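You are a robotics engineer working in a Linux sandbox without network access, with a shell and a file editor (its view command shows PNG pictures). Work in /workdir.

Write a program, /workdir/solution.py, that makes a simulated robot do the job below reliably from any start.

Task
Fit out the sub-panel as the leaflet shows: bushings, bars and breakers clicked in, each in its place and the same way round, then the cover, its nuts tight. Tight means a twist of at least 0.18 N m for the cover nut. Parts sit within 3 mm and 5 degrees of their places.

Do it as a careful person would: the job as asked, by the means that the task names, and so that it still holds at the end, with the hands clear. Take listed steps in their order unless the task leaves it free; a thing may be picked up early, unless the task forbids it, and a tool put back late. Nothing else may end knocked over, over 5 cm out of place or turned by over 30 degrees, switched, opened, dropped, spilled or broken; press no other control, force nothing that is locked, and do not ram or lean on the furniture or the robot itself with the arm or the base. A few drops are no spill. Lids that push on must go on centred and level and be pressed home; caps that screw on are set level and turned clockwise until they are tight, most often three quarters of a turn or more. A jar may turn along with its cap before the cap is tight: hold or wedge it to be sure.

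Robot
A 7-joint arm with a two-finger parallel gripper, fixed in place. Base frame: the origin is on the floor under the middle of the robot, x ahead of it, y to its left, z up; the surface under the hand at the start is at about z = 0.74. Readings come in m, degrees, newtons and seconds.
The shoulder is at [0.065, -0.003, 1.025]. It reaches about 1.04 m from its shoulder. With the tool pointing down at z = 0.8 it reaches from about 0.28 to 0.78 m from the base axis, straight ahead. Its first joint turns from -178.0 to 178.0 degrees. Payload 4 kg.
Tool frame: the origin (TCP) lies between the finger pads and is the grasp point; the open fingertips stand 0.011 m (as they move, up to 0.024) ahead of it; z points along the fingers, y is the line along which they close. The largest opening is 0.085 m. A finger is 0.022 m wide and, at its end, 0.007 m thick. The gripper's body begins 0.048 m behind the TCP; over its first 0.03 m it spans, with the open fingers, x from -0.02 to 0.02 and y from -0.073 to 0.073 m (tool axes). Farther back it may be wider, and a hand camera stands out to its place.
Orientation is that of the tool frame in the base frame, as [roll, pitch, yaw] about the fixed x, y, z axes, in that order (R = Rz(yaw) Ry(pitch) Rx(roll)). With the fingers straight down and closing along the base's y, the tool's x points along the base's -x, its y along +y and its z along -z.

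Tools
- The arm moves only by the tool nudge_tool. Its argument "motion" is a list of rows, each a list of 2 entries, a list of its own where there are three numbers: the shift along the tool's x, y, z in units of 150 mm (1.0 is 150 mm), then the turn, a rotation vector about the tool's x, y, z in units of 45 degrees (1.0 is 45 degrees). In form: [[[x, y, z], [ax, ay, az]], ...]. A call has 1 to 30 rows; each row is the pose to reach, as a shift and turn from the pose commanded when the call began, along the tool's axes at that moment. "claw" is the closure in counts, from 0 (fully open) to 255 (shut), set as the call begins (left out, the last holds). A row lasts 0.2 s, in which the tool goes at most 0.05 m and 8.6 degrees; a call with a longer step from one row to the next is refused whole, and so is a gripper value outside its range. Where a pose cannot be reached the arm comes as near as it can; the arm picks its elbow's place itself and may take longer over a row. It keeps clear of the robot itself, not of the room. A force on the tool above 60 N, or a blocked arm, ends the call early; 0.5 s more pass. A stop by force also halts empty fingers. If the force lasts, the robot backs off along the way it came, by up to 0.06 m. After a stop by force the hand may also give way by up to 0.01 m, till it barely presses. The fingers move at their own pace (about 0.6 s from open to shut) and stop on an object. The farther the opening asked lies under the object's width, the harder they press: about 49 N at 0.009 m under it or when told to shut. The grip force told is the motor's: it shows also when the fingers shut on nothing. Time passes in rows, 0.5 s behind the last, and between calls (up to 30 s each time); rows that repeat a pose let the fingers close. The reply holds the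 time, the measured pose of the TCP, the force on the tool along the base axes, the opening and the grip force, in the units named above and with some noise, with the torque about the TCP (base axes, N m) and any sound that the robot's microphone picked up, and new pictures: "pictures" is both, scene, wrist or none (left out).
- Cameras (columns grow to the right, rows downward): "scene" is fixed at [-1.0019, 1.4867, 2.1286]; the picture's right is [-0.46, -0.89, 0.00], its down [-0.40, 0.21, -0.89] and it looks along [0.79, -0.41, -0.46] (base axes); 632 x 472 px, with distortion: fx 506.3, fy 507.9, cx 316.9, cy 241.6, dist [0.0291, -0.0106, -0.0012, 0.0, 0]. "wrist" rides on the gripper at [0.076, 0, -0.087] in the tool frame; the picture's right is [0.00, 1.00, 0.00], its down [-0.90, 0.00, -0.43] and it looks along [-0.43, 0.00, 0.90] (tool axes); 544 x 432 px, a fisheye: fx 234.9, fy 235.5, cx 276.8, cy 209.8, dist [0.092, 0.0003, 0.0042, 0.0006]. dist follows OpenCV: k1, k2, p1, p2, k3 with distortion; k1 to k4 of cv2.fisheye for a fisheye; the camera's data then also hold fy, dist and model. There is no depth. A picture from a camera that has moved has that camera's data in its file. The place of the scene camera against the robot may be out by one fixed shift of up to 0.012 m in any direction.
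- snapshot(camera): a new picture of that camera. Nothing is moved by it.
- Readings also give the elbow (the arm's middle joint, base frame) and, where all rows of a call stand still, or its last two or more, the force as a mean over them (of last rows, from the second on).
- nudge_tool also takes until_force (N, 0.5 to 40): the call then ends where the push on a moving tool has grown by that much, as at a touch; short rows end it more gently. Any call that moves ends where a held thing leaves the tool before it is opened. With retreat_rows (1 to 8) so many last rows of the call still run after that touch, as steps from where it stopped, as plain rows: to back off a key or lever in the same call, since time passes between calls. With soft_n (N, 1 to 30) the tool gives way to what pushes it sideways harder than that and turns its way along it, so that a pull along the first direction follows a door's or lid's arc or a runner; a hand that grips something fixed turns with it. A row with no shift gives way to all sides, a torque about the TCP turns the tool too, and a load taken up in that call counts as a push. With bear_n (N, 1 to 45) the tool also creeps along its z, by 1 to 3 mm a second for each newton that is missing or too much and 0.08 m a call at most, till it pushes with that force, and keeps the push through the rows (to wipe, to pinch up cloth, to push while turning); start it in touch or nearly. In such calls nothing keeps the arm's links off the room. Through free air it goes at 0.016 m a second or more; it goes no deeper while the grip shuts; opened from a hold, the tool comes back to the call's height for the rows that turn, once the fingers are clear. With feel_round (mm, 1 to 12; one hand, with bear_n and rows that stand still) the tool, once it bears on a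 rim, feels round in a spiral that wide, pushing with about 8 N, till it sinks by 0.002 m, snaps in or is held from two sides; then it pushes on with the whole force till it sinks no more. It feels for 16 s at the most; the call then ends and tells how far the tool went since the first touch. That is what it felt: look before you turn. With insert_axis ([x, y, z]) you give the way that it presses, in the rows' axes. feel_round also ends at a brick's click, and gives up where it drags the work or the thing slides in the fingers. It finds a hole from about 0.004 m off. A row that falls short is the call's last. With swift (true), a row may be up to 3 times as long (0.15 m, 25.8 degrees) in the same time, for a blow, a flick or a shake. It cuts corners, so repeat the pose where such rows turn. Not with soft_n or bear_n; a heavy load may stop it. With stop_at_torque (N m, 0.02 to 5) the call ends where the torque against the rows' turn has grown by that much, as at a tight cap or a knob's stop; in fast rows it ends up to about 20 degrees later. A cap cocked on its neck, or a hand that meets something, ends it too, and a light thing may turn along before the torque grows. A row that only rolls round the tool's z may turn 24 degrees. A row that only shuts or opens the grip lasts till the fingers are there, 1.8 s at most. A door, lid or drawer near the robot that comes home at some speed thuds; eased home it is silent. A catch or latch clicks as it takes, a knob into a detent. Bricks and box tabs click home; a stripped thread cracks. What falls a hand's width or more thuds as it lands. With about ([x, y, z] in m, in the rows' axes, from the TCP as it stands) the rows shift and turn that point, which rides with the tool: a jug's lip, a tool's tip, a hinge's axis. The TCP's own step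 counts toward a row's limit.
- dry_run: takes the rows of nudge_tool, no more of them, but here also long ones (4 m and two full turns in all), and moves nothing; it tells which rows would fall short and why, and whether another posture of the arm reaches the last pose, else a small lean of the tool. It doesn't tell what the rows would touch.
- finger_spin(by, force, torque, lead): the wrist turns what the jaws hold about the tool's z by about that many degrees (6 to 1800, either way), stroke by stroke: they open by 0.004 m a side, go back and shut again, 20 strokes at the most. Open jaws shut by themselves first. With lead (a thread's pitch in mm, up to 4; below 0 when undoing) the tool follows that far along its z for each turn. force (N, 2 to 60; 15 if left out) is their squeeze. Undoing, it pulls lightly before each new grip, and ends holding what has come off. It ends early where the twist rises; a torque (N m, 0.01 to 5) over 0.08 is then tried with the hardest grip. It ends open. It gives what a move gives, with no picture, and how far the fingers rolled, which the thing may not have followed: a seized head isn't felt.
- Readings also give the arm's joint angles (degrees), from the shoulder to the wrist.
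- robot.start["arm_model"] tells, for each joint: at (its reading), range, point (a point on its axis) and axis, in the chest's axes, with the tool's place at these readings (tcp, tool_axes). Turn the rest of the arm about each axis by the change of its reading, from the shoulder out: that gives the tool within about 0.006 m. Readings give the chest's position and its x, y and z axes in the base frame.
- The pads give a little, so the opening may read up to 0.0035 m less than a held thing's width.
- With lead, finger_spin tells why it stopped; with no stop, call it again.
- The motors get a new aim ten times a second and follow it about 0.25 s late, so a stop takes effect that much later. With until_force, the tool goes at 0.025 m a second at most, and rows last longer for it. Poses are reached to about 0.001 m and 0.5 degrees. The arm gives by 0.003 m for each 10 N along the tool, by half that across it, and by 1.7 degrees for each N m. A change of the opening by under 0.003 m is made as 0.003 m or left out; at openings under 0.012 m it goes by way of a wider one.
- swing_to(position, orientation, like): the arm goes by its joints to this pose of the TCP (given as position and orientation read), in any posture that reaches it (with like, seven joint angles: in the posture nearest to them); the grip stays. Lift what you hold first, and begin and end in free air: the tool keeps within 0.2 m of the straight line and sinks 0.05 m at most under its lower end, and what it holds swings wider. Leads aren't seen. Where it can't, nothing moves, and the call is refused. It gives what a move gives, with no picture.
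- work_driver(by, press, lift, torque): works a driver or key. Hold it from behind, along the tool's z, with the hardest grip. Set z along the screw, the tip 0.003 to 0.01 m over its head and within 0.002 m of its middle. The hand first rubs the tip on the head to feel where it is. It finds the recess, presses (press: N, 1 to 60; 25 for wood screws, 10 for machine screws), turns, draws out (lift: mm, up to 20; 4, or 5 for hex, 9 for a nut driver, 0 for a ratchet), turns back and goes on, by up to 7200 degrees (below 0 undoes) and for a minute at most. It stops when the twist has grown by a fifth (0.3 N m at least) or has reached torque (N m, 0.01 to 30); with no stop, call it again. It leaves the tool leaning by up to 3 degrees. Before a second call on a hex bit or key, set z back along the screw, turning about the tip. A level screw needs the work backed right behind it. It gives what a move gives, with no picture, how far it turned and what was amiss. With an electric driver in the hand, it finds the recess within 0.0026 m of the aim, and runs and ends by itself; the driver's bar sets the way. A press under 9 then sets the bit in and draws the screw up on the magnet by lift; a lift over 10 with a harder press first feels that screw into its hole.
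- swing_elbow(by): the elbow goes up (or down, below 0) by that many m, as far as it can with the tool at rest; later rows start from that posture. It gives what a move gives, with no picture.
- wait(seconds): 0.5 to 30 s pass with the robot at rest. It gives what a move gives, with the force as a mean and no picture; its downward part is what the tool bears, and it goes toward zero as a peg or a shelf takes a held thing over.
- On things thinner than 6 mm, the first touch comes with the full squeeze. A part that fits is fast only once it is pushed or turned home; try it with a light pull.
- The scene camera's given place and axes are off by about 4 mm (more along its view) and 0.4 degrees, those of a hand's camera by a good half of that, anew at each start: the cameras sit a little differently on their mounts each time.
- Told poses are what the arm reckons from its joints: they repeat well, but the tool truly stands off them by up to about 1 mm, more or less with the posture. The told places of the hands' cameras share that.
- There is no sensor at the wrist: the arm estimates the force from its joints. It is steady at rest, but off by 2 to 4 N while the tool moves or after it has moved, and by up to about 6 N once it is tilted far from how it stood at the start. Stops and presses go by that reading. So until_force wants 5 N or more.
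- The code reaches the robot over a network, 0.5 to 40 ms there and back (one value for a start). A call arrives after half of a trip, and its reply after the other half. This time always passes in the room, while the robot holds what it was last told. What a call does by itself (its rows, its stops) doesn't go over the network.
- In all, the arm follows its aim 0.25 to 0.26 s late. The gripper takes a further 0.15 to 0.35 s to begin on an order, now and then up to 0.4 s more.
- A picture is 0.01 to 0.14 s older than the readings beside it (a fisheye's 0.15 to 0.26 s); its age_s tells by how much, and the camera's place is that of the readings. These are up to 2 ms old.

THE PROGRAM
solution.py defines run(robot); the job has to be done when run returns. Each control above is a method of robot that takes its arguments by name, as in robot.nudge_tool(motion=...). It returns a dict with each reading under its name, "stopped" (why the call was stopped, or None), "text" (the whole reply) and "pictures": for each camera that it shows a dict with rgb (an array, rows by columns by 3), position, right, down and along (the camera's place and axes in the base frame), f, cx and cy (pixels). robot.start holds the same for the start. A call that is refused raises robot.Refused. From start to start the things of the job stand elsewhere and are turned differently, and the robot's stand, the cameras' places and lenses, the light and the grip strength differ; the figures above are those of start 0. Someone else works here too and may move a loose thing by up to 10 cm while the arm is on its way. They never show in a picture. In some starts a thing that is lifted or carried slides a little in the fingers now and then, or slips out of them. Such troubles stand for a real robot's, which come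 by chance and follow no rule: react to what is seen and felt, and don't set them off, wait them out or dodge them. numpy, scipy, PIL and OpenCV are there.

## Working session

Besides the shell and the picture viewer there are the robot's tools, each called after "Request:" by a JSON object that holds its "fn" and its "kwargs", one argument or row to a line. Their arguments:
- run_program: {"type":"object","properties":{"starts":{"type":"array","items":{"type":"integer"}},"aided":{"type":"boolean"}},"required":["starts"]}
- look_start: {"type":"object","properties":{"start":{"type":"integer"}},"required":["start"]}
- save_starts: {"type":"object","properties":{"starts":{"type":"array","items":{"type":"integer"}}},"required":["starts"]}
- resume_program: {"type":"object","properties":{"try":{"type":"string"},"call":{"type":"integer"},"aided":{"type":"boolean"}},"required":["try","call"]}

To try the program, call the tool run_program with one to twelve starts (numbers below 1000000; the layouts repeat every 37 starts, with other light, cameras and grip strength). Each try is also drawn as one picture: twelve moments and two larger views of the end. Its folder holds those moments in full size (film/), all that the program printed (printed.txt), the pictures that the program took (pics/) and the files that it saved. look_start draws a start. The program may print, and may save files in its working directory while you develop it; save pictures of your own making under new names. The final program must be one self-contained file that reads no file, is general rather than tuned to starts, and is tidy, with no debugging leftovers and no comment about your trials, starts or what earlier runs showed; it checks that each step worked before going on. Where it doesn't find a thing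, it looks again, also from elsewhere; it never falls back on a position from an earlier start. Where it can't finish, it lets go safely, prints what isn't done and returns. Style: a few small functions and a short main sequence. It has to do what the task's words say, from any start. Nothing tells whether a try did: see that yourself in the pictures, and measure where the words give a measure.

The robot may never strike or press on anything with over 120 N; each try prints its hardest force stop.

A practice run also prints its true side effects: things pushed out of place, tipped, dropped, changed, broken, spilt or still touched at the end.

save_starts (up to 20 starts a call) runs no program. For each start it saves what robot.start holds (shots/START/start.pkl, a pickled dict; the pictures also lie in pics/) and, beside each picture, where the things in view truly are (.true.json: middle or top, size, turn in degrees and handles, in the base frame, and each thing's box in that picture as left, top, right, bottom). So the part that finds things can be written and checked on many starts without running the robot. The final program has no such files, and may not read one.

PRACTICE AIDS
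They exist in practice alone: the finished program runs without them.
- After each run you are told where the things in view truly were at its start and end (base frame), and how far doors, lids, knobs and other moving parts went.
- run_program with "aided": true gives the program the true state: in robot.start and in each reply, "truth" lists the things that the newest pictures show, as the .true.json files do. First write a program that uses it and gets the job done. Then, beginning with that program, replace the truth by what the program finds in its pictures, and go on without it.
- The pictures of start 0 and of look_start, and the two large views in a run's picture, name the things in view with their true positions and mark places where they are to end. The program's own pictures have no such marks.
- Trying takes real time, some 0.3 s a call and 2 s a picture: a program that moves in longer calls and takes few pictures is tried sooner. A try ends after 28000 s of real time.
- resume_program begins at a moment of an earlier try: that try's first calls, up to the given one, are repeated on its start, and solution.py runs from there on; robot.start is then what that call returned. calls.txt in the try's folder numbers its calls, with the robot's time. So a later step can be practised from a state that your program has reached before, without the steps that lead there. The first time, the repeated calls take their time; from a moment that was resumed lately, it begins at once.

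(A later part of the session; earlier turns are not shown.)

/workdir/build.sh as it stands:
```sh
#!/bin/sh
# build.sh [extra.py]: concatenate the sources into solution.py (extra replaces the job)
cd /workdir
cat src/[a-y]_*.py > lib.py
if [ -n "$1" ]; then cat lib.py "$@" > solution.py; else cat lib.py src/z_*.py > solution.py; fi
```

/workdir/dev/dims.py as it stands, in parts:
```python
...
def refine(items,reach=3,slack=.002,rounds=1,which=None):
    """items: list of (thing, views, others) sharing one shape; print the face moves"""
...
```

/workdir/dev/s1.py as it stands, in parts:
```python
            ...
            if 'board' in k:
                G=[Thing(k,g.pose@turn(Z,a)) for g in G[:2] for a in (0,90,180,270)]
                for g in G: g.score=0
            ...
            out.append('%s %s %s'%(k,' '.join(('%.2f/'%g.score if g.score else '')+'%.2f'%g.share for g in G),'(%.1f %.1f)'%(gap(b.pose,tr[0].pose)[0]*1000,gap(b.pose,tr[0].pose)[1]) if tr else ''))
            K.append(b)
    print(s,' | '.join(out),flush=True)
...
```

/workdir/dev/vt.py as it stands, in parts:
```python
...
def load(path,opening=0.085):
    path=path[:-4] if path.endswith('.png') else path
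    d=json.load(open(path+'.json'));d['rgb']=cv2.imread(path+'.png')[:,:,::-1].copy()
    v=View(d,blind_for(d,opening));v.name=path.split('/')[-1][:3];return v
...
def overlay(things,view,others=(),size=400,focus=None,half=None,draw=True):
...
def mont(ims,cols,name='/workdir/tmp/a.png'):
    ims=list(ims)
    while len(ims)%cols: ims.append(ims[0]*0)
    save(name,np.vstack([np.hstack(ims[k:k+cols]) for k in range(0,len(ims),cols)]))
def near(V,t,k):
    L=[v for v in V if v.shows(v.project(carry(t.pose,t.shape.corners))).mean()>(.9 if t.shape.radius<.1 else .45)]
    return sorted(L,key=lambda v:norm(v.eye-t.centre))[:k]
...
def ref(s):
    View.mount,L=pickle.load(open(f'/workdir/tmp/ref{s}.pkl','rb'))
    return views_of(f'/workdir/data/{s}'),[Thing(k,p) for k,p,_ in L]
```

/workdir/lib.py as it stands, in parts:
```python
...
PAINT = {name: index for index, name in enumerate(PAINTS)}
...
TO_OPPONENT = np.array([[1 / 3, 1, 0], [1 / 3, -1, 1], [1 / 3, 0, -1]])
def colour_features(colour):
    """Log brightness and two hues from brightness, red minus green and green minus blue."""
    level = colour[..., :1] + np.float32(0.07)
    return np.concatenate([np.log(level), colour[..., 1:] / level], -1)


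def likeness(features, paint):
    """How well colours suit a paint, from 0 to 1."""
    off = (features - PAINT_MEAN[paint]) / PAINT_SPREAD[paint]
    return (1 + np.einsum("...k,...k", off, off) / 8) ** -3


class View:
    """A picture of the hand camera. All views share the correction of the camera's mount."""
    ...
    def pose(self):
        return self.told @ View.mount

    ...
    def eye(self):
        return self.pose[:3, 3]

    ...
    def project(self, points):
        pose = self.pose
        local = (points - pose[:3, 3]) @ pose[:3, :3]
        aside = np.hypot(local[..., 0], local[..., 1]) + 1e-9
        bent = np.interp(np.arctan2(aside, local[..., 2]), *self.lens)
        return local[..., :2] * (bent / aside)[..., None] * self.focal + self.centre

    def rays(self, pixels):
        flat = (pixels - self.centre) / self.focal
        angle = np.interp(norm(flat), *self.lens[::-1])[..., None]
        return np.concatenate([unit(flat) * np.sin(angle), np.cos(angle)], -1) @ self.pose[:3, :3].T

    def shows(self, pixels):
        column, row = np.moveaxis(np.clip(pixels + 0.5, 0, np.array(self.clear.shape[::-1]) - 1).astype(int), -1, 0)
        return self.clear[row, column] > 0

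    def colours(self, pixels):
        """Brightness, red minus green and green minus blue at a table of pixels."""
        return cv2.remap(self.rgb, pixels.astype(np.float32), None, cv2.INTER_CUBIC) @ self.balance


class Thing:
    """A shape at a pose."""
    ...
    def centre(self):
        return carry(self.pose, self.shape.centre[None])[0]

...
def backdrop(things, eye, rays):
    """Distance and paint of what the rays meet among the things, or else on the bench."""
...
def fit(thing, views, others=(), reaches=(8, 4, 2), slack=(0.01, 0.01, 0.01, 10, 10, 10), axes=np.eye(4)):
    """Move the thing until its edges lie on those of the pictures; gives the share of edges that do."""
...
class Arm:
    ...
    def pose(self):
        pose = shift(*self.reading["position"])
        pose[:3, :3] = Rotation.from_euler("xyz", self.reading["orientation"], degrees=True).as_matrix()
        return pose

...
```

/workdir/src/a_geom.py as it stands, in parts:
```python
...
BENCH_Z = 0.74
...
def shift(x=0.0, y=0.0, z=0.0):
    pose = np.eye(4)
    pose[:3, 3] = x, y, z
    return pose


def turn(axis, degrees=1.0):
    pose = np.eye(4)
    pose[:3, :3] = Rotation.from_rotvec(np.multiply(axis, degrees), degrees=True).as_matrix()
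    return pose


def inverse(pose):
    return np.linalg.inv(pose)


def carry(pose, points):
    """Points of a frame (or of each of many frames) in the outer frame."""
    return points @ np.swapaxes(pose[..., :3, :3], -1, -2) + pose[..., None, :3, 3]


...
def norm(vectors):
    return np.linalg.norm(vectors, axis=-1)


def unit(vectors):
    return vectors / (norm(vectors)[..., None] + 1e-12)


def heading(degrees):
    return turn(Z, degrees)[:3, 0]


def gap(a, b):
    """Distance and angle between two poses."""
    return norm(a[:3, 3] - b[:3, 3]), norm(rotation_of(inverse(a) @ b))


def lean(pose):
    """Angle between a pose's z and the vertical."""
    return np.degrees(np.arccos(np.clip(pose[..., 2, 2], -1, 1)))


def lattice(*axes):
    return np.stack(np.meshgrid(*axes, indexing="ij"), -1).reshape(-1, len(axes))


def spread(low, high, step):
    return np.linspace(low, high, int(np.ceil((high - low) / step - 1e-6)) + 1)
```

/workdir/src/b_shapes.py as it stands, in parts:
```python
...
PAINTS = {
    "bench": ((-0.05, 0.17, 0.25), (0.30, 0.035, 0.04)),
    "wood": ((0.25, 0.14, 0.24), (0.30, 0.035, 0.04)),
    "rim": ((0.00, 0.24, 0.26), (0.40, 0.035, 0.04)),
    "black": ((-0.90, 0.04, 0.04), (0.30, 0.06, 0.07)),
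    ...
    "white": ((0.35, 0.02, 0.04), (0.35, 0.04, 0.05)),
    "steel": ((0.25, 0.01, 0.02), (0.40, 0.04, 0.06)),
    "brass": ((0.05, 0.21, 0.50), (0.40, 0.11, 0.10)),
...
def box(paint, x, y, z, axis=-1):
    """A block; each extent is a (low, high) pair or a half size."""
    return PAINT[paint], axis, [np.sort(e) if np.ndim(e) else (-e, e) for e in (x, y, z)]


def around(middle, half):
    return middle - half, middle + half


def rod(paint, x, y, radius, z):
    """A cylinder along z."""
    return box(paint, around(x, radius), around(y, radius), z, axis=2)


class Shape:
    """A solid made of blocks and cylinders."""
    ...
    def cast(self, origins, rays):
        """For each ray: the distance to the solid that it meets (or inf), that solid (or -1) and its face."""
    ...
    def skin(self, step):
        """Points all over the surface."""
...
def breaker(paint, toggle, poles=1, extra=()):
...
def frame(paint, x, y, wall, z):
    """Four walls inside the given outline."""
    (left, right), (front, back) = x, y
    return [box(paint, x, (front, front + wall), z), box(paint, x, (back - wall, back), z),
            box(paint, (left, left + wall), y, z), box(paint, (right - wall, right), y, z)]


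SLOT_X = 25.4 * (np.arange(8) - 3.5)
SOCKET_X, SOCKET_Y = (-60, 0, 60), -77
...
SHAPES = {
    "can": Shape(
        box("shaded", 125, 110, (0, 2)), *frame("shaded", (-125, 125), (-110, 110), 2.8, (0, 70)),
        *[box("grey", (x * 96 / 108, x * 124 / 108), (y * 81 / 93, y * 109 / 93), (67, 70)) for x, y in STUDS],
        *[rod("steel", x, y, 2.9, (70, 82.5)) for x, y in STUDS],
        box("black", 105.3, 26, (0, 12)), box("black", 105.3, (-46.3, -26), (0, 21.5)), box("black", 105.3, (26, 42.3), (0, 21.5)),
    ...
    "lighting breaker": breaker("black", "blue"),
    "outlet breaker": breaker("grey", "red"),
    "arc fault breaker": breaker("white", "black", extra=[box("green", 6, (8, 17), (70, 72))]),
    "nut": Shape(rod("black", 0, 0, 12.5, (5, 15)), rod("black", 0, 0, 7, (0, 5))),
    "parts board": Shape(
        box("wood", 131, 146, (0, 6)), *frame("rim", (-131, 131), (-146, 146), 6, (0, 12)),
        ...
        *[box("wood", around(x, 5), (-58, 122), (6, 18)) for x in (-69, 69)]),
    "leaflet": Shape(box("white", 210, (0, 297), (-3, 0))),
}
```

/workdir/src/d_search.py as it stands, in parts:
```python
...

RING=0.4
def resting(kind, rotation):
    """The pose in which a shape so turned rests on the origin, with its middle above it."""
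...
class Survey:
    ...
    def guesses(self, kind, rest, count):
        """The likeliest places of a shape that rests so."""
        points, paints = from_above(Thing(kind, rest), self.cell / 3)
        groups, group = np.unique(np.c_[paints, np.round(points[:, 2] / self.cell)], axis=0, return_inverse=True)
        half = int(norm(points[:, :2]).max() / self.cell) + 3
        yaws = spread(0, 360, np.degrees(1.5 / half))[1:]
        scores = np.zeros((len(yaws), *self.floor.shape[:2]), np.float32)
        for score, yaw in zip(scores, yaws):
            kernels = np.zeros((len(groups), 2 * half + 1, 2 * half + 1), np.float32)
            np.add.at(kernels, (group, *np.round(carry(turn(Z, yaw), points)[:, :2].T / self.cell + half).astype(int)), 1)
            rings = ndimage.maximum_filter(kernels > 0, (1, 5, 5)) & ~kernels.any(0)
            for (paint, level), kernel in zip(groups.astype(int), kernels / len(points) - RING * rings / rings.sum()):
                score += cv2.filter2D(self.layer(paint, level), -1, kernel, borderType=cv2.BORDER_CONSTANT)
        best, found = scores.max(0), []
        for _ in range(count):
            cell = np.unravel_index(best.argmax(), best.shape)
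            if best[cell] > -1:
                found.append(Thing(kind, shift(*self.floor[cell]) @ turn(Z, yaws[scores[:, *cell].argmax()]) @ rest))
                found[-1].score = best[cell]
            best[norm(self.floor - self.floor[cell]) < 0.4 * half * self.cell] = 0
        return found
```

```bash
cd /workdir && python3 - <<'E'
s=open('src/d_search.py').read()
s=s.replace("        best, found = scores.max(0), []\n",'''            if kind in FURNITURE:
                score *= unit(self.floor[..., :2]) @ heading(yaw + 90)[:2] > 0.4
        best, found = scores.max(0), []
''').replace("RING=0.4","RING=0.4\nFURNITURE = ['leaflet', 'cover board', 'parts board']")
open('src/d_search.py','w').write(s)
s=open('dev/s1.py').read()
s=s.replace("for a in (0,90,180,270)]","for a in (0,90,180,270) if unit(g.centre[:2])@(g.pose@turn(Z,a))[:2,1]>.3]")
s=s.replace("            K.append(b)","            K.append(b);out[-1]+='yaw %.0f ln %.0f z %.0f'%(np.degrees(np.arctan2(b.pose[1,0],b.pose[0,0])),lean(b.pose),b.pose[2,3]*1000-740) if k in FURNITURE else ''")
open('dev/s1.py','w').write(s)
E
./build.sh dev/exlib.py; cat > dev/par.sh <<'E'
#!/bin/sh
# par.sh script starts...: run on two cores
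export OMP_NUM_THREADS=1 OPENBLAS_NUM_THREADS=1
s=$1; shift; A=""; B=""; k=0
for x in "$@"; do if [ $((k%2)) = 0 ]; then A="$A $x"; else B="$B $x"; fi; k=$((k+1)); done
python3 $s $A > tmp/o1 2>&1 & python3 $s $B > tmp/o2 2>&1; wait; sort -n -s tmp/o1 tmp/o2
E
chmod +x dev/par.sh; dev/par.sh dev/s1.py $(seq 0 24) > tmp/o; cut -d'|' -f1-2 tmp/o | awk '{print $1,$3,$4,$7,$8,$11,$12,$15,$16}' | paste - - ; cut -d'|' -f3-5 tmp/o
```

```text
0 0.53/0.48 0.35/0.20 (0.8 0.0) 0.66/0.65 0.26/0.21 (1.8 0.4)	1 0.48/0.61 0.30/0.11 (0.9 0.0) 0.65/0.73 0.34/0.22 (1.4 0.1)
2 0.51/0.58 0.31/0.25 (0.2 0.0) 0.65/0.67 0.39/0.26 (0.4 0.1)	3 0.52/0.59 0.33/0.25 (0.4 0.0) 0.56/0.73 0.35/0.24 (0.5 0.1)
4 0.53/0.65 0.33/0.28 (0.3 0.0) 0.67/0.75 0.35/0.22 (0.8 0.2)	5 0.53/0.50 0.30/0.23 (0.3 0.1) 0.58/0.66 0.29/0.24 (0.1 0.3)
6 0.54/0.61 0.30/0.28 (0.4 0.1) 0.60/0.68 0.33/0.19 (2.0 0.2)	7 0.47/0.58 0.27/0.09 (0.6 0.0) 0.66/0.70 0.33/0.18 (0.7 0.1)
8 0.44/0.61 0.27/0.14 (0.2 0.1) 0.52/0.68 0.23/0.20 (0.6 0.1)	9 0.47/0.63 0.25/0.10 (0.9 0.0) 0.60/0.70 0.30/0.17 (1.1 0.2)
10 0.44/0.53 0.30/0.22 (0.4 0.1) 0.62/0.64 0.35/0.21 (0.2 0.4)	11 0.53/0.46 0.32/0.06 (0.6 0.1) 0.67/0.62 0.33/0.18 (1.7 0.2)
12 0.47/0.67 0.28/0.27 (0.5 0.0) 0.61/0.75 0.36/0.21 (0.6 0.2)	13 0.49/0.62 0.25/0.09 (0.5 0.0) 0.57/0.73 0.39/0.26 (0.7 0.1)
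14 0.47/0.60 0.27/0.27 (0.4 0.0) 0.57/0.70 0.29/0.30 (0.5 0.3)	15 0.40/0.50 0.24/0.21 (0.5 0.0) 0.47/0.54 0.33/0.18 (1.0 0.2)
16 0.41/0.52 0.30/0.09 (0.2 0.0) 0.60/0.63 0.36/0.19 (1.2 0.1)	17 0.48/0.60 0.27/0.22 (0.1 0.1) 0.53/0.66 0.37/0.22 (1.9 0.3)
18 0.44/0.65 0.25/0.09 (0.4 0.1) 0.57/0.67 0.35/0.22 (0.6 0.4)	19 0.46/0.60 0.28/0.09 (0.5 0.0) 0.56/0.68 0.37/0.20 (0.5 0.2)
20 0.44/0.61 0.26/0.08 (0.6 0.1) 0.60/0.72 0.35/0.21 (0.7 0.1)	21 0.49/0.51 0.31/0.09 (0.4 0.0) 0.70/0.66 0.36/0.17 (0.8 0.1)
22 0.38/0.50 0.26/0.08 (0.5 0.0) 0.52/0.62 0.37/0.21 (0.6 0.1)	23 0.53/0.54 0.34/0.22 (0.1 0.0) 0.52/0.63 0.29/0.20 (1.4 0.2)
24 0.51/0.51 0.24/0.07 (0.2 0.1) 0.59/0.61 0.33/0.18 (1.0 0.4)	
 leaflet 0.21/0.80 0.14/0.38 0.13/0.02 0.12/0.55 yaw -57 ln 60 z 5 | cover board 0.41 0.28 0.28 0.25 yaw -45 ln 0 z 0 | parts board 0.30 0.17 0.15 0.10 yaw -45 ln 0 z -0
 leaflet 0.60/0.81 0.39/0.11 0.35/0.24 0.34/0.13 yaw -98 ln 60 z 6 | cover board 0.50 0.37 0.33 0.24 yaw -80 ln 0 z 0 | parts board 0.32 0.18 0.19 0.14 yaw -91 ln 0 z 0
 leaflet 0.37/0.79 0.23/0.13 0.23/0.12 0.19/0.15 yaw -38 ln 60 z 5 | cover board 0.34 0.32 0.51 0.36 yaw -45 ln 0 z 0 | parts board 0.33 0.20 0.19 0.15 yaw -46 ln 0 z 0
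 leaflet 0.37/0.77 0.24/0.13 0.23/0.12 0.20/0.06 yaw -51 ln 60 z 6 | cover board 0.08 0.08 0.51 0.32 yaw -45 ln 0 z 0 | parts board 0.09 0.07 0.05 yaw 35 ln 0 z 0
 leaflet 0.38/0.82 0.22/0.16 0.22/0.07 0.20/0.16 yaw -43 ln 60 z 5 | cover board 0.39 0.33 0.56 0.21 yaw -45 ln 0 z 0 | parts board 0.40 0.28 0.29 0.21 yaw -46 ln 0 z 0
 leaflet 0.32/0.75 0.18/0.45 0.18/0.42 0.15/0.16 yaw -43 ln 61 z 5 | cover board 0.29 0.28 0.41 0.26 yaw -39 ln 0 z 0 | parts board 0.32 0.19 0.22 0.13 yaw -45 ln 0 z -0
 leaflet 0.42/0.76 0.29/0.17 0.23/0.13 0.23/0.13 yaw -87 ln 61 z 5 | cover board 0.34 0.42 0.05 0.06 yaw -91 ln 0 z 0 | parts board 0.05 0.04 0.29 0.29 yaw -91 ln 0 z 0
 leaflet 0.53/0.80 0.36/0.22 0.33/0.15 0.31/0.32 yaw -104 ln 60 z 6 | cover board 0.34 0.19 0.40 0.27 yaw -79 ln 0 z 0 | parts board 0.30 0.18 0.19 0.11 yaw -90 ln 0 z 0
 leaflet 0.50/0.78 0.31/0.35 0.31/0.19 0.28/0.12 yaw -86 ln 60 z 7 | cover board 0.28 0.25 0.38 yaw -91 ln 0 z 0 | parts board 0.26 0.18 0.08 yaw -91 ln 0 z 0
 leaflet 0.39/0.81 0.23/0.17 0.21/0.16 0.21/0.14 yaw -58 ln 60 z 4 | cover board 0.42 0.20 0.25 0.19 yaw -43 ln 0 z 0 | parts board 0.26 0.19 0.08 0.06 yaw -46 ln 0 z -0
 leaflet 0.51/0.79 0.29/0.10 0.27/0.10 0.26/0.11 yaw -50 ln 60 z 5 | cover board 0.24 0.19 0.34 0.35 yaw 42 ln 0 z -0 | parts board 0.29 0.16 0.15 0.07 yaw -45 ln 0 z -0
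 leaflet 0.46/0.69 0.31/0.11 0.25/0.43 0.23/0.11 yaw -96 ln 60 z 3 | cover board 0.45 0.24 0.30 0.22 yaw -90 ln 0 z 0 | parts board 0.29 0.19 0.17 0.13 yaw -91 ln 0 z 0
 leaflet 0.50/0.81 0.31/0.25 0.27/0.17 0.26/0.15 yaw -104 ln 60 z 6 | cover board 0.51 0.23 0.42 yaw -93 ln 0 z 0 | parts board 0.42 0.27 0.21 yaw -90 ln 0 z 0
 leaflet 0.58/0.83 0.38/0.16 0.34/0.13 0.31/0.09 yaw -80 ln 60 z 6 | cover board 0.38 0.31 0.46 0.24 yaw -90 ln 0 z 0 | parts board 0.31 0.21 0.22 0.19 yaw -89 ln 0 z 0
 leaflet 0.26/0.80 0.21/0.21 0.18/0.15 0.16/0.10 yaw -91 ln 59 z 7 | cover board 0.47 0.33 0.26 0.21 yaw -90 ln 0 z 0 | parts board 0.39 0.07 yaw -90 ln 0 z 0
 leaflet 0.45/0.78 0.23/0.35 0.22/0.38 0.22/0.09 yaw -96 ln 61 z 5 | cover board 0.32 0.27 0.31 yaw -91 ln 0 z 0 | parts board 0.28 0.16 yaw -90 ln 0 z -0
 leaflet 0.57/0.80 0.36/0.22 0.33/0.09 0.32/0.10 yaw -97 ln 59 z 7 | cover board 0.31 0.46 0.29 yaw -85 ln 0 z 0 | parts board 0.28 0.15 0.14 yaw -92 ln 0 z -0
 leaflet 0.62/0.78 0.38/0.12 0.35/0.14 0.33/0.19 yaw -96 ln 60 z 8 | cover board 0.48 0.29 0.37 yaw -89 ln 0 z 0 | parts board 0.40 0.28 0.14 yaw -90 ln 0 z 0
 leaflet 0.50/0.84 0.31/0.21 0.28/0.19 0.26/0.41 yaw -94 ln 60 z 6 | cover board 0.50 0.36 0.33 0.20 yaw -90 ln 0 z 0 | parts board 0.35 0.17 0.17 0.12 yaw -90 ln 0 z 0
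 leaflet 0.40/0.83 0.32/0.23 0.25/0.12 0.22/0.14 yaw -99 ln 59 z 7 | cover board 0.27 0.17 0.11 yaw -90 ln 0 z 0 | parts board 0.35 0.31 0.33 0.16 yaw -97 ln 0 z 0
 leaflet 0.61/0.80 0.39/0.19 0.33/0.35 0.32/0.13 yaw -78 ln 60 z 6 | cover board 0.49 0.31 0.38 yaw -86 ln 0 z 0 | parts board 0.36 0.13 yaw -92 ln 0 z 0
 leaflet 0.58/0.75 0.34/0.21 0.32/0.18 0.32/0.10 yaw -83 ln 60 z 6 | cover board 0.20 0.39 0.33 yaw -91 ln 0 z 0 | parts board 0.29 0.12 0.20 yaw -91 ln 0 z 0
 leaflet 0.55/0.78 0.36/0.19 0.32/0.10 0.31/0.08 yaw -95 ln 60 z 7 | cover board 0.35 0.44 0.30 0.28 yaw -90 ln 0 z 0 | parts board 0.28 0.13 0.17 0.14 yaw -90 ln 0 z 0
 leaflet 0.37/0.78 0.21/0.10 0.20/0.11 0.19/0.09 yaw -41 ln 60 z 6 | cover board 0.40 0.16 0.03 yaw -39 ln 0 z 0 | parts board 0.03 0.04 0.04 yaw 33 ln 0 z -0
 leaflet 0.58/0.70 0.36/0.14 0.31/0.33 0.30/0.23 yaw -86 ln 59 z 8 | cover board 0.40 0.21 0.32 0.19 yaw -91 ln 0 z 0 | parts board 0.33 0.15 0.18 0.12 yaw -90 ln 0 z 0
```

```bash
cd /workdir && cat > dev/b1.py <<'E'
from dims import *
import collections
D=collections.defaultdict(list);items=collections.defaultdict(list)
rng=np.random.default_rng(0)
for s in [0,1,2,4,5,7,8,9,11,12,13,14,16,17,18,20,21,22,24]:
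    V,T=ref(s);F=[Thing(k,p) for k,p in pickle.load(open(f'tmp/fix{s}.pkl','rb'))][2:]
    for t in F[1:]:
        W=near(V,t,5);fit(t,W,T,slack=(.01,.01,1e-5,.01,.01,5))
    for v in V: v.told=v.pose
    for t in F[1:]: items[t.kind].append((t,near(V,t,5),T))
    pickle.dump([(t.kind,t.pose) for t in F],open(f'tmp/fur{s}.pkl','wb'))
    m=View.mount;View.mount=np.eye(4);row=[]
    for v in V[1:4]:
        p=rng.uniform((0,0),(543,431),(6000,2));p=p[v.shows(p)];r=v.rays(p);d,pa=backdrop(T+F,v.eye,r)
        g=v.eye+r*((.74-v.eye[2])/r[:,2])[:,None];loc=carry(inverse(F[2].pose),g)
        ok=(pa!=0)|((loc[:,0]>-.75)&(loc[:,0]<.22)&(loc[:,1]>-.15)&(loc[:,1]<.3))
        f=colour_features(v.colours(p[None])[0])
        for k in ('bench','wood','rim'): D[k,s].append(f[ok&(pa==PAINT[k])])
    np.set_printoptions(precision=2,suppress=True,floatmode='fixed',linewidth=200)
    print(s,*[(k,np.percentile(np.concatenate(D[k,s]),[15,50,85],0).T[:2].ravel()) for k in ('bench','wood')],np.median(np.concatenate(D['rim',s]),0))
for k in items: print(k);refine(items[k],reach=4,slack=.004)
E
python3 dev/b1.py | sed 's/array//g'
```

```text
0 ('bench', ([-0.09,  0.04,  0.12,  0.16,  0.17,  0.18])) ('wood', ([-0.04,  0.20,  0.36,  0.11,  0.13,  0.16])) [0.03 0.19 0.24]
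1 ('bench', ([-0.13,  0.07,  0.13,  0.15,  0.16,  0.18])) ('wood', ([-0.15,  0.18,  0.37,  0.10,  0.13,  0.16])) [0.10 0.19 0.23]
2 ('bench', ([-0.13,  0.03,  0.09,  0.14,  0.16,  0.18])) ('wood', ([-0.07,  0.16,  0.32,  0.11,  0.13,  0.16])) [0.01 0.18 0.23]
4 ('bench', ([-0.13,  0.04,  0.11,  0.16,  0.17,  0.18])) ('wood', ([-0.04,  0.21,  0.38,  0.12,  0.14,  0.16])) [0.03 0.20 0.24]
5 ('bench', ([-0.13,  0.04,  0.13,  0.15,  0.17,  0.19])) ('wood', ([-0.12,  0.16,  0.34,  0.11,  0.13,  0.16])) [0.03 0.20 0.26]
7 ('bench', ([-0.16,  0.02,  0.08,  0.16,  0.17,  0.20])) ('wood', ([-0.08,  0.17,  0.30,  0.11,  0.13,  0.15])) [-0.00  0.20  0.24]
8 ('bench', ([-0.18,  0.03,  0.19,  0.16,  0.18,  0.58])) ('wood', ([-0.04,  0.28,  0.45,  0.12,  0.14,  0.17])) [0.11 0.18 0.26]
9 ('bench', ([-0.10,  0.05,  0.15,  0.15,  0.17,  0.19])) ('wood', ([-0.12,  0.16,  0.38,  0.10,  0.13,  0.16])) [-0.01  0.19  0.26]
11 ('bench', ([-0.14,  0.04,  0.13,  0.16,  0.17,  0.18])) ('wood', ([-0.07,  0.22,  0.38,  0.07,  0.13,  0.15])) [0.08 0.19 0.24]
12 ('bench', ([-0.17,  0.05,  0.10,  0.15,  0.17,  0.18])) ('wood', ([-0.03,  0.26,  0.40,  0.11,  0.14,  0.16])) [0.06 0.19 0.24]
13 ('bench', ([-0.14,  0.02,  0.09,  0.15,  0.17,  0.19])) ('wood', ([-0.06,  0.20,  0.34,  0.09,  0.12,  0.15])) [0.09 0.19 0.24]
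14 ('bench', ([-0.26, -0.01,  0.10,  0.15,  0.17,  0.20])) ('wood', ([-0.12,  0.26,  0.40,  0.10,  0.13,  0.15])) [0.08 0.19 0.25]
16 ('bench', ([-0.19, -0.00,  0.07,  0.15,  0.16,  0.18])) ('wood', ([-0.07,  0.20,  0.37,  0.10,  0.12,  0.14])) [-0.06  0.19  0.24]
17 ('bench', ([-0.16,  0.03,  0.10,  0.15,  0.16,  0.18])) ('wood', ([-0.01,  0.27,  0.42,  0.10,  0.12,  0.15])) [-0.04  0.19  0.24]
18 ('bench', ([-0.24,  0.03,  0.11,  0.15,  0.16,  0.18])) ('wood', ([0.09, 0.30, 0.43, 0.09, 0.12, 0.13])) [0.13 0.19 0.24]
20 ('bench', ([-0.17,  0.04,  0.13,  0.15,  0.17,  0.20])) ('wood', ([-0.06,  0.23,  0.36,  0.11,  0.13,  0.15])) [0.05 0.19 0.25]
21 ('bench', ([-0.29, -0.05,  0.07,  0.15,  0.16,  0.18])) ('wood', ([-0.12,  0.16,  0.28,  0.11,  0.13,  0.16])) [-0.05  0.19  0.24]
22 ('bench', ([-0.15,  0.04,  0.11,  0.14,  0.16,  0.18])) ('wood', ([-0.01,  0.25,  0.43,  0.09,  0.11,  0.13])) [0.01 0.18 0.23]
24 ('bench', ([-0.07,  0.09,  0.16,  0.15,  0.17,  0.19])) ('wood', ([-0.03,  0.27,  0.42,  0.10,  0.13,  0.16])) [0.13 0.19 0.24]
cover board
0 wood  -133? 133.0>132.9 | -146.0>-145.8 146? | 0.0>0.7 6.0>12.1
1 rim  -133.0>-136.9 133.0>133.0 | -146.0>-145.9 -140.0>-140.6 | 0? 12.0>11.8
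2 rim  -133? 133.0>133.0 | 140.0>145.7 146.0>148.3 | 0? 12.0>11.5
3 rim  -133.0>-136.6 -127.0>-130.8 | -146? 146? | 0? 12.0>12.6
4 rim  127.0>127.5 133.0>133.0 | -146? 146? | 0? 12.0>12.3
5 wood  -74.0>-76.0 -64.0>-67.7 | -58.0>-55.7 122? | 6? 18.0>17.8
6 wood  64.0>63.9 74.0>72.4 | -58.0>-55.4 122.0>126.9 | 6.0>6.5 18.0>17.5
match 0.5226527062156732
parts board
0 wood  -131.0>-131.1 131.0>131.4 | -146.0>-146.1 146.0>150.4 | 0? 6?
1 rim  -131.0>-131.4 131.0>132.1 | -146.0>-146.3 -140.0>-141.6 | 0? 12.0>11.0
2 rim  -131? 131.0>131.5 | 140.0>144.8 146.0>150.0 | 0? 12.0>9.9
3 rim  -131.0>-131.3 -125.0>-125.9 | -146? 146? | 0? 12.0>12.4
4 rim  125.0>125.5 131.0>131.2 | -146? 146? | 0? 12.0>12.1
5 wood  -124? 124.0>124.2 | 120.5>122.8 132.5>135.7 | 6.0>8.3 17.0>16.4
6 wood  -124.0>-126.0 124.0>122.4 | 57.5>58.4 69.5>71.5 | 6.0>10.3 17.0>13.7
7 wood  -124.0>-125.5 18.0>17.9 | 13.5>15.3 25.5>27.3 | 6? 17.0>15.5
8 wood  -124.0>-126.1 18.0>14.2 | -49.5>-49.2 -37.5>-35.5 | 6? 17.0>14.7
   r 17.0>16.0 [-1.50  0.10 -0.70] 9 wood rod -97? -63? | -125? -91? | 6? 17?
   r 17.0>16.1 [-1.30  0.30 -1.20] 10 wood rod -17? 17? | -125? -91? | 6? 17.0>15.5
   r 17.0>16.5 [-2.10  2.60 -0.20] 11 wood rod 63? 97? | -125? -91? | 6? 17.0>13.4
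match 0.3874381445189349
```

```bash
cd /workdir && cat > dev/b2.py <<'E'
from vt import *
acc={}
for s in [0,1,2,4,5,7,8,9,11,12,13,14,16,17,18,20,21,22,24]:
    V,T=ref(s);F=[Thing(k,p) for k,p in pickle.load(open(f'tmp/fur{s}.pkl','rb'))]
    for t in F[1:]:
        g=lattice(np.arange(.17,-.17,-.0005),np.arange(-.17,.17,.0005),[.014])[:,[1,0,2]];P=carry(t.pose,g)
        for v in near(V,t,5):
            px=v.project(P);sub=P.reshape(680,680,3)[::4,::4].reshape(-1,3)
            d,_=backdrop(T,v.eye,unit(sub-v.eye));free=cv2.resize(cv2.erode(np.float32(d>1e3).reshape(170,170),np.ones((3,3))),(680,680))
            w=free*v.shows(px).reshape(680,680)/norm(P-v.eye).reshape(680,680)**4
            c=cv2.remap(v.rgb,px.reshape(680,680,2).astype(np.float32),None,cv2.INTER_CUBIC)@v.balance@np.linalg.inv(TO_OPPONENT)
            a=acc.setdefault(t.kind,[0,0]);a[0]=a[0]+c*w[...,None];a[1]=a[1]+w
ims=[]
for k,(c,w) in acc.items():
    im=np.clip((c/(w[...,None]+1e-9)-.3)*200,0,255).astype(np.uint8)
    for x in range(-160,170,20):
        cv2.putText(im,str(x),(340+2*x-10,12),0,.35,(0,0,255),1);cv2.putText(im,str(x),(0,340-2*x+4),0,.35,(0,0,255),1)
        for y in range(-160,170,20): cv2.circle(im,(340+2*x,340-2*y),1,(0,0,255),-1)
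    ims.append(im)
mont(ims,2)
E
python3 dev/b2.py
```

```text
(no output)
```

View /workdir/tmp/a.png

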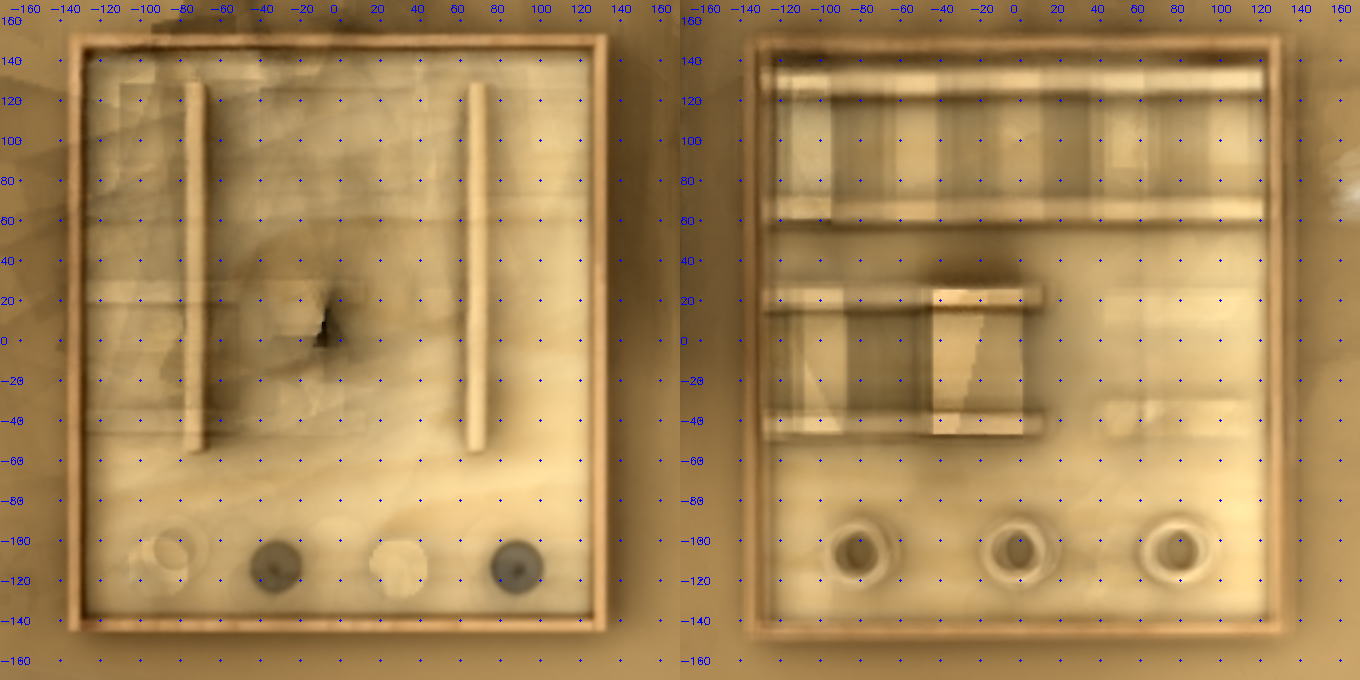

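```bash
cd /workdir && python3 - <<'E'
s=open('src/b_shapes.py').read()
s=s.replace('''((-0.05, 0.17, 0.25), (0.30, 0.035, 0.04))''','((0.00, 0.168, 0.25), (0.25, 0.03, 0.04))').replace('((0.25, 0.14, 0.24), (0.30, 0.035, 0.04))','((0.22, 0.13, 0.235), (0.28, 0.03, 0.04))').replace('((0.00, 0.24, 0.26), (0.40, 0.035, 0.04))','((0.05, 0.20, 0.24), (0.40, 0.035, 0.04))')
a=s.index('    "parts board"');b=s.index('    "leaflet"')
s=s[:a]+'''    "parts board": board(
        *[box("wood", (-125, end), around(y, 5.5), (6, 16)) for y, end in ((126, 125), (61.5, 125), (18.5, 15), (-45, 15))],
        *[rod("wood", x, -109, 16, (6, 16)) for x in (-80, 0, 80)]),
    "cover board": board(*[box("wood", around(x, 4.5), (-59, 125), (6, 18)) for x in (-70, 70)]),
'''+s[b:]
s=s.replace('''SLOT_X =''','''def board(*fittings):
    return Shape(box("wood", 135, 150, (0, 6)), *frame("rim", (-135, 135), (-150, 150), 6, (0, 12)), *fittings)


SLOT_X =''')
open('src/b_shapes.py','w').write(s)
E
./build.sh dev/exlib.py; python3 dev/b1.py | tail -23
```

```text
cover board
0 wood  -135? 135.0>135.0 | -150.0>-149.6 150? | 0.0>1.1 6.0>12.3
1 rim  -135.0>-135.0 135.0>135.0 | -150.0>-149.8 -144.0>-144.5 | 0? 12.0>11.8
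2 rim  -135? 135.0>134.9 | 144.0>144.6 150.0>150.1 | 0? 12.0>11.3
3 rim  -135.0>-134.9 -129.0>-129.1 | -150? 150? | 0? 12.0>12.2
4 rim  129.0>129.4 135.0>134.9 | -150? 150? | 0? 12.0>12.2
5 wood  -74.5>-74.5 -65.5>-66.1 | -59.0>-59.3 125? | 6? 18.0>17.5
6 wood  65.5>65.6 74.5>74.1 | -59.0>-59.3 125.0>124.1 | 6.0>6.6 18.0>17.5
match 0.5560291725628994
parts board
0 wood  -135.0>-134.5 135.0>135.0 | -150.0>-150.4 150.0>149.8 | 0? 6?
1 rim  -135.0>-135.0 135.0>134.7 | -150.0>-150.5 -144.0>-145.2 | 0? 12.0>11.5
2 rim  -135? 135.0>134.7 | 144.0>144.0 150.0>149.7 | 0? 12.0>11.3
3 rim  -135.0>-134.9 -129.0>-129.5 | -150? 150? | 0? 12.0>11.7
4 rim  129.0>129.6 135.0>135.0 | -150? 150? | 0? 12.0>11.4
5 wood  -125? 125.0>124.8 | 120.5>121.2 131.5>132.7 | 6.0>6.3 16.0>15.7
6 wood  -125.0>-125.1 125.0>125.1 | 56.0>56.9 67.0>67.9 | 6.0>5.9 16.0>15.2
7 wood  -125.0>-124.9 15.0>14.8 | 13.0>14.2 24.0>25.1 | 6? 16.0>15.3
8 wood  -125.0>-125.1 15.0>14.7 | -50.5>-50.3 -39.5>-39.2 | 6.0>5.8 16.0>15.5
   r 16.0>16.6 [ 0.00  0.40 -0.50] 9 wood rod -96? -64? | -125? -93? | 6? 16.0>15.0
   r 16.0>16.7 [-0.00  0.30 -0.70] 10 wood rod -16? 16? | -125? -93? | 6? 16.0>14.8
   r 16.0>16.6 [ 0.00  0.40 -0.80] 11 wood rod 64? 96? | -125? -93? | 6? 16.0>14.8
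match 0.5753953780496729
```

```bash
cd /workdir && python3 - <<'E'
s=open('src/b_shapes.py').read()
s=s.replace('''(6, 16)) for y, end in ((126, 125), (61.5, 125), (18.5, 15), (-45, 15))]''','''(6, 15.5)) for y, end in ((127, 125), (62.5, 125), (19.6, 15), (-44.8, 15))]''').replace('''x, -109, 16, (6, 16))''','x, -108.6, 16.6, (6, 15))')
s=s.replace('''"steel": ((0.25, 0.01, 0.02), (0.40, 0.04, 0.06))''','''"pale": ((0.15, 0.01, 0.03), (0.40, 0.05, 0.06))''').replace('"steel"','"pale"').replace('breaker("grey"','breaker("pale"').replace('breaker("white"','breaker("pale"')
open('src/b_shapes.py','w').write(s)
E
cat > src/d_search.py <<'E'

# ---------------------------------------------------------------- finding things by their colours

FURNITURE = ["leaflet", "parts board", "cover board"]


def resting(kind, rotation):
    """The pose in which a shape so turned rests on the origin, with its middle above it."""
    shape = SHAPES[kind]
    x, y, _ = carry(rotation, shape.centre[None])[0]
    return shift(-x, -y, -carry(rotation, shape.skin(0.01))[:, 2].min()) @ rotation


def ways_to_rest(kind):
    lying = {"breaker": [turn(Y, 90), turn(Y, -90)], "bar": [turn(X, 90)], "bushing": [turn(Y, 97)]}
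    upright = turn(X, 60) if kind == "leaflet" else np.eye(4)
    return [resting(kind, rotation) for rotation in [upright] + lying.get(kind.split()[-1], [])]


def from_above(thing, step):
    """Points of the thing's upper surface, and their paints."""
    corners = carry(thing.pose, thing.shape.corners)
    points = lattice(*[np.arange(a + step / 2, b, step) for a, b in zip(corners.min(0)[:2], corners.max(0))], [2.0])
    back = inverse(thing.pose)
    depth, solid, _ = thing.shape.cast(carry(back, points), np.tile(-back[:3, 2], (len(points), 1)))
    return points[solid >= 0] - depth[solid >= 0, None] * Z, thing.shape.paint[solid[solid >= 0]]


class Survey:
    """What some views show around a spot that the known things do not explain."""

    def __init__(self, views, things, middle, reach, cell):
        self.views, self.cell, self.known = views, cell, []
        steps = np.arange(-reach, reach, cell)
        self.floor = lattice(middle[0] + steps, middle[1] + steps, [BENCH_Z + 0.003]).reshape(len(steps), -1, 3)
        for view in views:
            height, width = view.clear.shape
            pixels = lattice(np.arange(0, height, 2.0), np.arange(0, width, 2.0))[:, ::-1]
            features = colour_features(cv2.pyrDown(view.rgb) @ view.balance)
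            depth, paint = (a.reshape(features.shape[:2]) for a in backdrop(things, view.eye, view.rays(pixels)))
            depth = np.minimum(depth, 9) * view.clear[::2, ::2]
            self.known.append((features, depth.astype(np.float32), likeness(features, paint)))
        self.sights, self.gains, self.layer = map(functools.cache, (self.sights, self.gains, self.layer))

    def sights(self, level):
        """For each view: where it shows the cells at that height, and whether it does."""
        points, sights = self.floor + level * self.cell * Z, []
        for view, (_, depth, _) in zip(self.views, self.known):
            pixels = (view.project(points) / 2).astype(np.float32)
            sights.append((pixels, cv2.remap(depth, pixels, None, cv2.INTER_NEAREST) > norm(points - view.eye) - 0.008))
        return sights

    def gains(self, paint):
        return [likeness(features, paint) - explained for features, _, explained in self.known]

    def layer(self, paint, level):
        """How much the views speak for that paint in each cell at that height."""
        total, count = 0, 0.5
        for gain, (pixels, seen) in zip(self.gains(paint), self.sights(level)):
            total, count = total + seen * cv2.remap(gain, pixels, None, cv2.INTER_LINEAR), count + seen
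        return (total / count).astype(np.float32)

    def scores(self, kind, rest):
        """Turns of a shape that rests so, and how well it suits each cell at each turn."""
        points, paints = from_above(Thing(kind, rest), self.cell / 3)
        groups, group = np.unique(np.c_[paints, np.round(points[:, 2] / self.cell)], axis=0, return_inverse=True)
        half = int(norm(points[:, :2]).max() / self.cell) + 3
        yaws = [0] if kind in ROUND and lean(rest) < 1 else spread(0, 360, np.degrees(1.5 / half))[1:]
        scores = np.zeros((len(yaws), *self.floor.shape[:2]), np.float32)
        for score, yaw in zip(scores, yaws):
            kernels = np.zeros((len(groups), 2 * half + 1, 2 * half + 1), np.float32)
            np.add.at(kernels, (group, *np.round(carry(turn(Z, yaw), points)[:, :2].T / self.cell + half).astype(int)), 1)
            rings = ndimage.maximum_filter(kernels > 0, (1, 5, 5)) & ~kernels.any(0)
            for (paint, level), kernel in zip(groups.astype(int), kernels / len(points) - 0.4 * rings / rings.sum()):
                score += cv2.filter2D(self.layer(paint, level), -1, kernel, borderType=cv2.BORDER_CONSTANT)
            if kind in FURNITURE:
                score *= unit(self.floor[..., :2]) @ heading(yaw + 90)[:2] > 0.4
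        return yaws, scores

    def guesses(self, kind, count):
        """A shape at its likeliest places, there in its likeliest turns."""
        found, apart = [], 0.5 * SHAPES[kind].radius
        for rest in ways_to_rest(kind):
            yaws, scores = self.scores(kind, rest)
            peaks = (scores == ndimage.maximum_filter(scores, (len(yaws) // 4 | 1, 5, 5), mode="wrap")) & (scores > 0.06)
            found += [(scores[k, i, j], shift(*self.floor[i, j]) @ turn(Z, yaws[k]) @ rest) for k, i, j in np.argwhere(peaks)]
        places = []
        for score, pose in sorted(found, key=lambda item: -item[0]):
            thing = Thing(kind, pose)
            thing.score = score
            place = next((p for p in places if norm(p[0].centre[:2] - thing.centre[:2]) < apart), None)
            if place is None and len(places) < count:
                places.append([thing])
            elif place and len(place) < 5 and score > 0.7 * place[0].score:
                place.append(thing)
        return [thing for place in places for thing in place]


def evidence(thing, views, others):
    """How much better the colours are explained with the thing than without it, as a share of its own size."""
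    total = size = 1e-9
    for view in views:
        corners = view.project(carry(thing.pose, thing.shape.corners))
        step = max(1, norm(np.ptp(corners, axis=0)) / 90)
        pixels = lattice(*[np.arange(a - 2, b + 3, step) for a, b in zip(corners.min(0), corners.max(0))])
        pixels = pixels[view.shows(pixels)]
        rays = view.rays(pixels)
        depth, solid, _ = thing.cast(view.eye, rays)
        hit = np.flatnonzero(solid >= 0)
        if len(hit):
            other_depth, other_paint = backdrop(others, view.eye, rays[hit])
            features, paint = colour_features(view.colours(pixels[None, hit])[0]), thing.shape.paint[solid[hit]]
            area = (depth[hit] * step / view.focal[0]) ** 2 * (depth[hit] < other_depth + 0.003)
            total += area * np.where(paint >= PAINT["yellow"], 3, 1) @ (likeness(features, paint) - likeness(features, other_paint))
            size += area.sum()
    return total, size
E
cat >> src/b_shapes.py <<'E'
ROUND = ("bushing", "nut")
E
./build.sh dev/exlib.py
cat > dev/s2.py <<'E'
from vt import *
def dist(g,t):
    d,a=norm(g.centre-t.centre),gap(g.pose,t.pose)[1]
    if g.kind in ROUND: a=lean(inverse(g.pose)@t.pose)
    if 'bar' in g.kind: a=min(a,gap(g.pose@turn(Z,180),t.pose)[1])
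    return d*1000,a
if __name__=='__main__':
  for s in map(int,sys.argv[1:]):
    V,T=ref(s);W=V[5:11];t0=time.time()
    K=[t for t in T if t.kind in('can','cover')]+[Thing(k,p) for k,p in pickle.load(open(f'tmp/fix{s}.pkl','rb'))][2:3]
    P=[t for t in T if t.kind not in('can','cover','nut')];m=np.mean([t.centre for t in P],0)
    S=Survey(W,K,m,.33,.005)
    for k,n in (('double breaker',1),('lighting breaker',2),('outlet breaker',2),('arc fault breaker',2),('ground bar',1),('neutral bar',1),('bushing',3)):
        G=S.guesses(k,n+3);t1=time.time()
        for g in G:
            g.share=fit(g,W,K);g.ev=evidence(g,W,K)
            g.d=min([dist(g,t) for t in P if t.kind==k],key=lambda x:x[0]+x[1])
        G.sort(key=lambda g:-g.ev[0])
        print(s,k[:3],len(G),'%.0f %.0f'%(t1-t0,time.time()-t1),' '.join('%s%.0f/%.2f/%.2f'%('*' if g.d[0]<3 and g.d[1]<6 else '',g.ev[0]*1e4,g.ev[0]/g.ev[1],g.share) for g in G[:8]))
E
dev/par.sh dev/s2.py 0 11 22 24
```

```text
0 dou 18 1 1 *120/0.48/0.40 73/0.29/0.28 55/0.18/0.15 54/0.17/0.14 51/0.16/0.16 46/0.16/0.09 42/0.14/0.08 41/0.13/0.08
0 lig 13 3 1 61/0.22/0.10 *59/0.35/0.37 *57/0.34/0.39 54/0.19/0.11 53/0.36/0.25 51/0.18/0.14 51/0.18/0.13 34/0.20/0.27
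0 out 18 5 1 *199/0.65/0.44 191/0.63/0.40 172/0.57/0.14 171/0.56/0.23 167/0.56/0.20 152/0.49/0.42 147/0.47/0.40 145/0.45/0.23
0 arc 19 7 1 189/0.62/0.40 189/0.62/0.38 175/0.58/0.15 174/0.57/0.24 173/0.58/0.20 *154/0.49/0.44 151/0.48/0.39 147/0.45/0.23
0 gro 7 9 1 *50/0.48/0.48 48/0.46/0.42 38/0.46/0.25 -1/-0.01/0.13 -1/-0.01/0.12 -3/-0.03/0.07 -5/-0.05/0.10
0 neu 15 9 1 78/0.70/0.10 76/0.69/0.08 70/0.70/0.09 61/0.55/0.13 59/0.61/0.10 *59/0.59/0.43 58/0.57/0.36 55/0.58/0.21
0 bus 10 11 1 97/1.78/0.28 *96/1.76/0.37 *91/1.65/0.40 88/1.60/0.23 *54/1.13/0.36 50/0.96/0.17 45/0.84/0.15 3/0.07/0.08
11 dou 19 1 1 *174/0.45/0.35 164/0.42/0.33 141/0.37/0.15 139/0.37/0.15 137/0.36/0.14 46/0.25/0.06 36/0.21/0.07 29/0.18/0.14
11 lig 18 3 1 145/0.46/0.34 141/0.45/0.35 138/0.42/0.20 135/0.42/0.16 126/0.41/0.16 *66/0.40/0.42 59/0.23/0.09 *56/0.37/0.40
11 out 19 5 1 *214/0.71/0.40 203/0.67/0.37 *202/0.69/0.56 198/0.68/0.53 186/0.63/0.16 185/0.63/0.16 182/0.62/0.15 181/0.60/0.19
11 arc 19 7 2 199/0.68/0.55 198/0.66/0.35 198/0.66/0.35 198/0.68/0.53 186/0.63/0.16 184/0.62/0.16 183/0.62/0.17 183/0.60/0.19
11 gro 10 9 1 *34/0.42/0.49 *34/0.42/0.49 18/0.18/0.23 12/0.12/0.18 0/1.00/0.00 -1/-0.00/0.09 -3/-0.03/0.05 -5/-0.05/0.07
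11 neu 13 10 1 77/0.68/0.11 76/0.69/0.16 72/0.66/0.21 72/0.66/0.21 63/0.60/0.22 51/0.63/0.24 51/0.63/0.24 51/0.57/0.17
11 bus 10 12 1 *84/1.59/0.40 82/1.53/0.21 *60/1.23/0.40 56/1.04/0.20 55/1.14/0.20 53/1.02/0.16 50/0.90/0.17 3/0.06/0.05
22 dou 20 1 1 *131/0.51/0.42 83/0.32/0.29 81/0.32/0.13 80/0.32/0.11 77/0.24/0.15 77/0.21/0.14 75/0.23/0.16 74/0.23/0.17
22 lig 15 3 1 73/0.35/0.18 71/0.26/0.09 71/0.35/0.15 70/0.25/0.11 67/0.26/0.13 65/0.24/0.11 *60/0.35/0.38 60/0.24/0.12
22 out 22 5 2 186/0.61/0.50 184/0.61/0.49 172/0.56/0.18 171/0.56/0.18 168/0.55/0.18 153/0.51/0.15 153/0.53/0.39 153/0.50/0.14
22 arc 22 7 2 *187/0.61/0.51 185/0.61/0.49 179/0.59/0.28 171/0.57/0.17 166/0.55/0.18 156/0.51/0.14 *155/0.53/0.40 153/0.53/0.13
22 gro 8 9 1 *37/0.44/0.49 *37/0.44/0.49 28/0.29/0.23 1/0.01/0.16 0/0.00/0.18 0/0.00/0.13 -3/-0.03/0.15 -7/-0.07/0.05
22 neu 17 10 2 *64/0.58/0.49 63/0.57/0.48 60/0.52/0.13 60/0.63/0.14 59/0.63/0.14 59/0.51/0.14 59/0.66/0.44 58/0.66/0.44
22 bus 12 12 1 *67/1.37/0.38 *64/1.28/0.40 *64/1.32/0.40 62/1.13/0.19 60/1.12/0.25 59/1.13/0.23 55/1.05/0.17 51/0.94/0.18
24 dou 20 1 2 *120/0.47/0.40 110/0.33/0.20 80/0.24/0.13 80/0.24/0.12 76/0.23/0.14 71/0.22/0.11 71/0.28/0.28 48/0.15/0.14
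24 lig 18 4 1 *131/0.45/0.36 126/0.44/0.35 118/0.41/0.16 116/0.40/0.15 116/0.40/0.16 55/0.20/0.11 55/0.19/0.15 51/0.32/0.25
24 out 19 6 1 *197/0.66/0.50 191/0.64/0.48 167/0.57/0.20 166/0.59/0.18 165/0.57/0.17 100/0.60/0.13 96/0.62/0.12 95/0.45/0.42
24 arc 19 8 1 194/0.65/0.49 193/0.64/0.48 177/0.59/0.18 176/0.58/0.18 168/0.59/0.18 *106/0.50/0.45 97/0.58/0.12 94/0.63/0.13
24 gro 11 10 1 *34/0.42/0.48 *34/0.42/0.48 23/0.24/0.24 22/0.22/0.21 8/0.08/0.10 7/0.09/0.12 7/0.08/0.12 -1/-0.01/0.21
24 neu 16 11 2 72/0.71/0.17 72/0.71/0.16 66/0.67/0.18 66/0.59/0.14 63/0.56/0.11 *62/0.56/0.51 62/0.55/0.50 58/0.63/0.16
24 bus 13 13 1 *81/1.66/0.47 77/1.59/0.28 *76/1.45/0.41 72/1.38/0.25 *60/1.23/0.41 55/1.06/0.22 51/0.97/0.17 47/0.91/0.18
```

```bash
cd /workdir && cat > dev/v4.py <<'E'
from vt import *
ims=[]
for s,k in ((0,'neutral bar'),(22,'neutral bar'),(11,'neutral bar'),(0,'ground bar')):
    V,T=ref(s);t=[t for t in T if t.kind==k][0]
    ims+=[overlay([t],v,T,size=320,draw=False) for v in near(V,t,5)]
mont(ims,5)
E
python3 dev/v4.py
```

```text
(no output)
```

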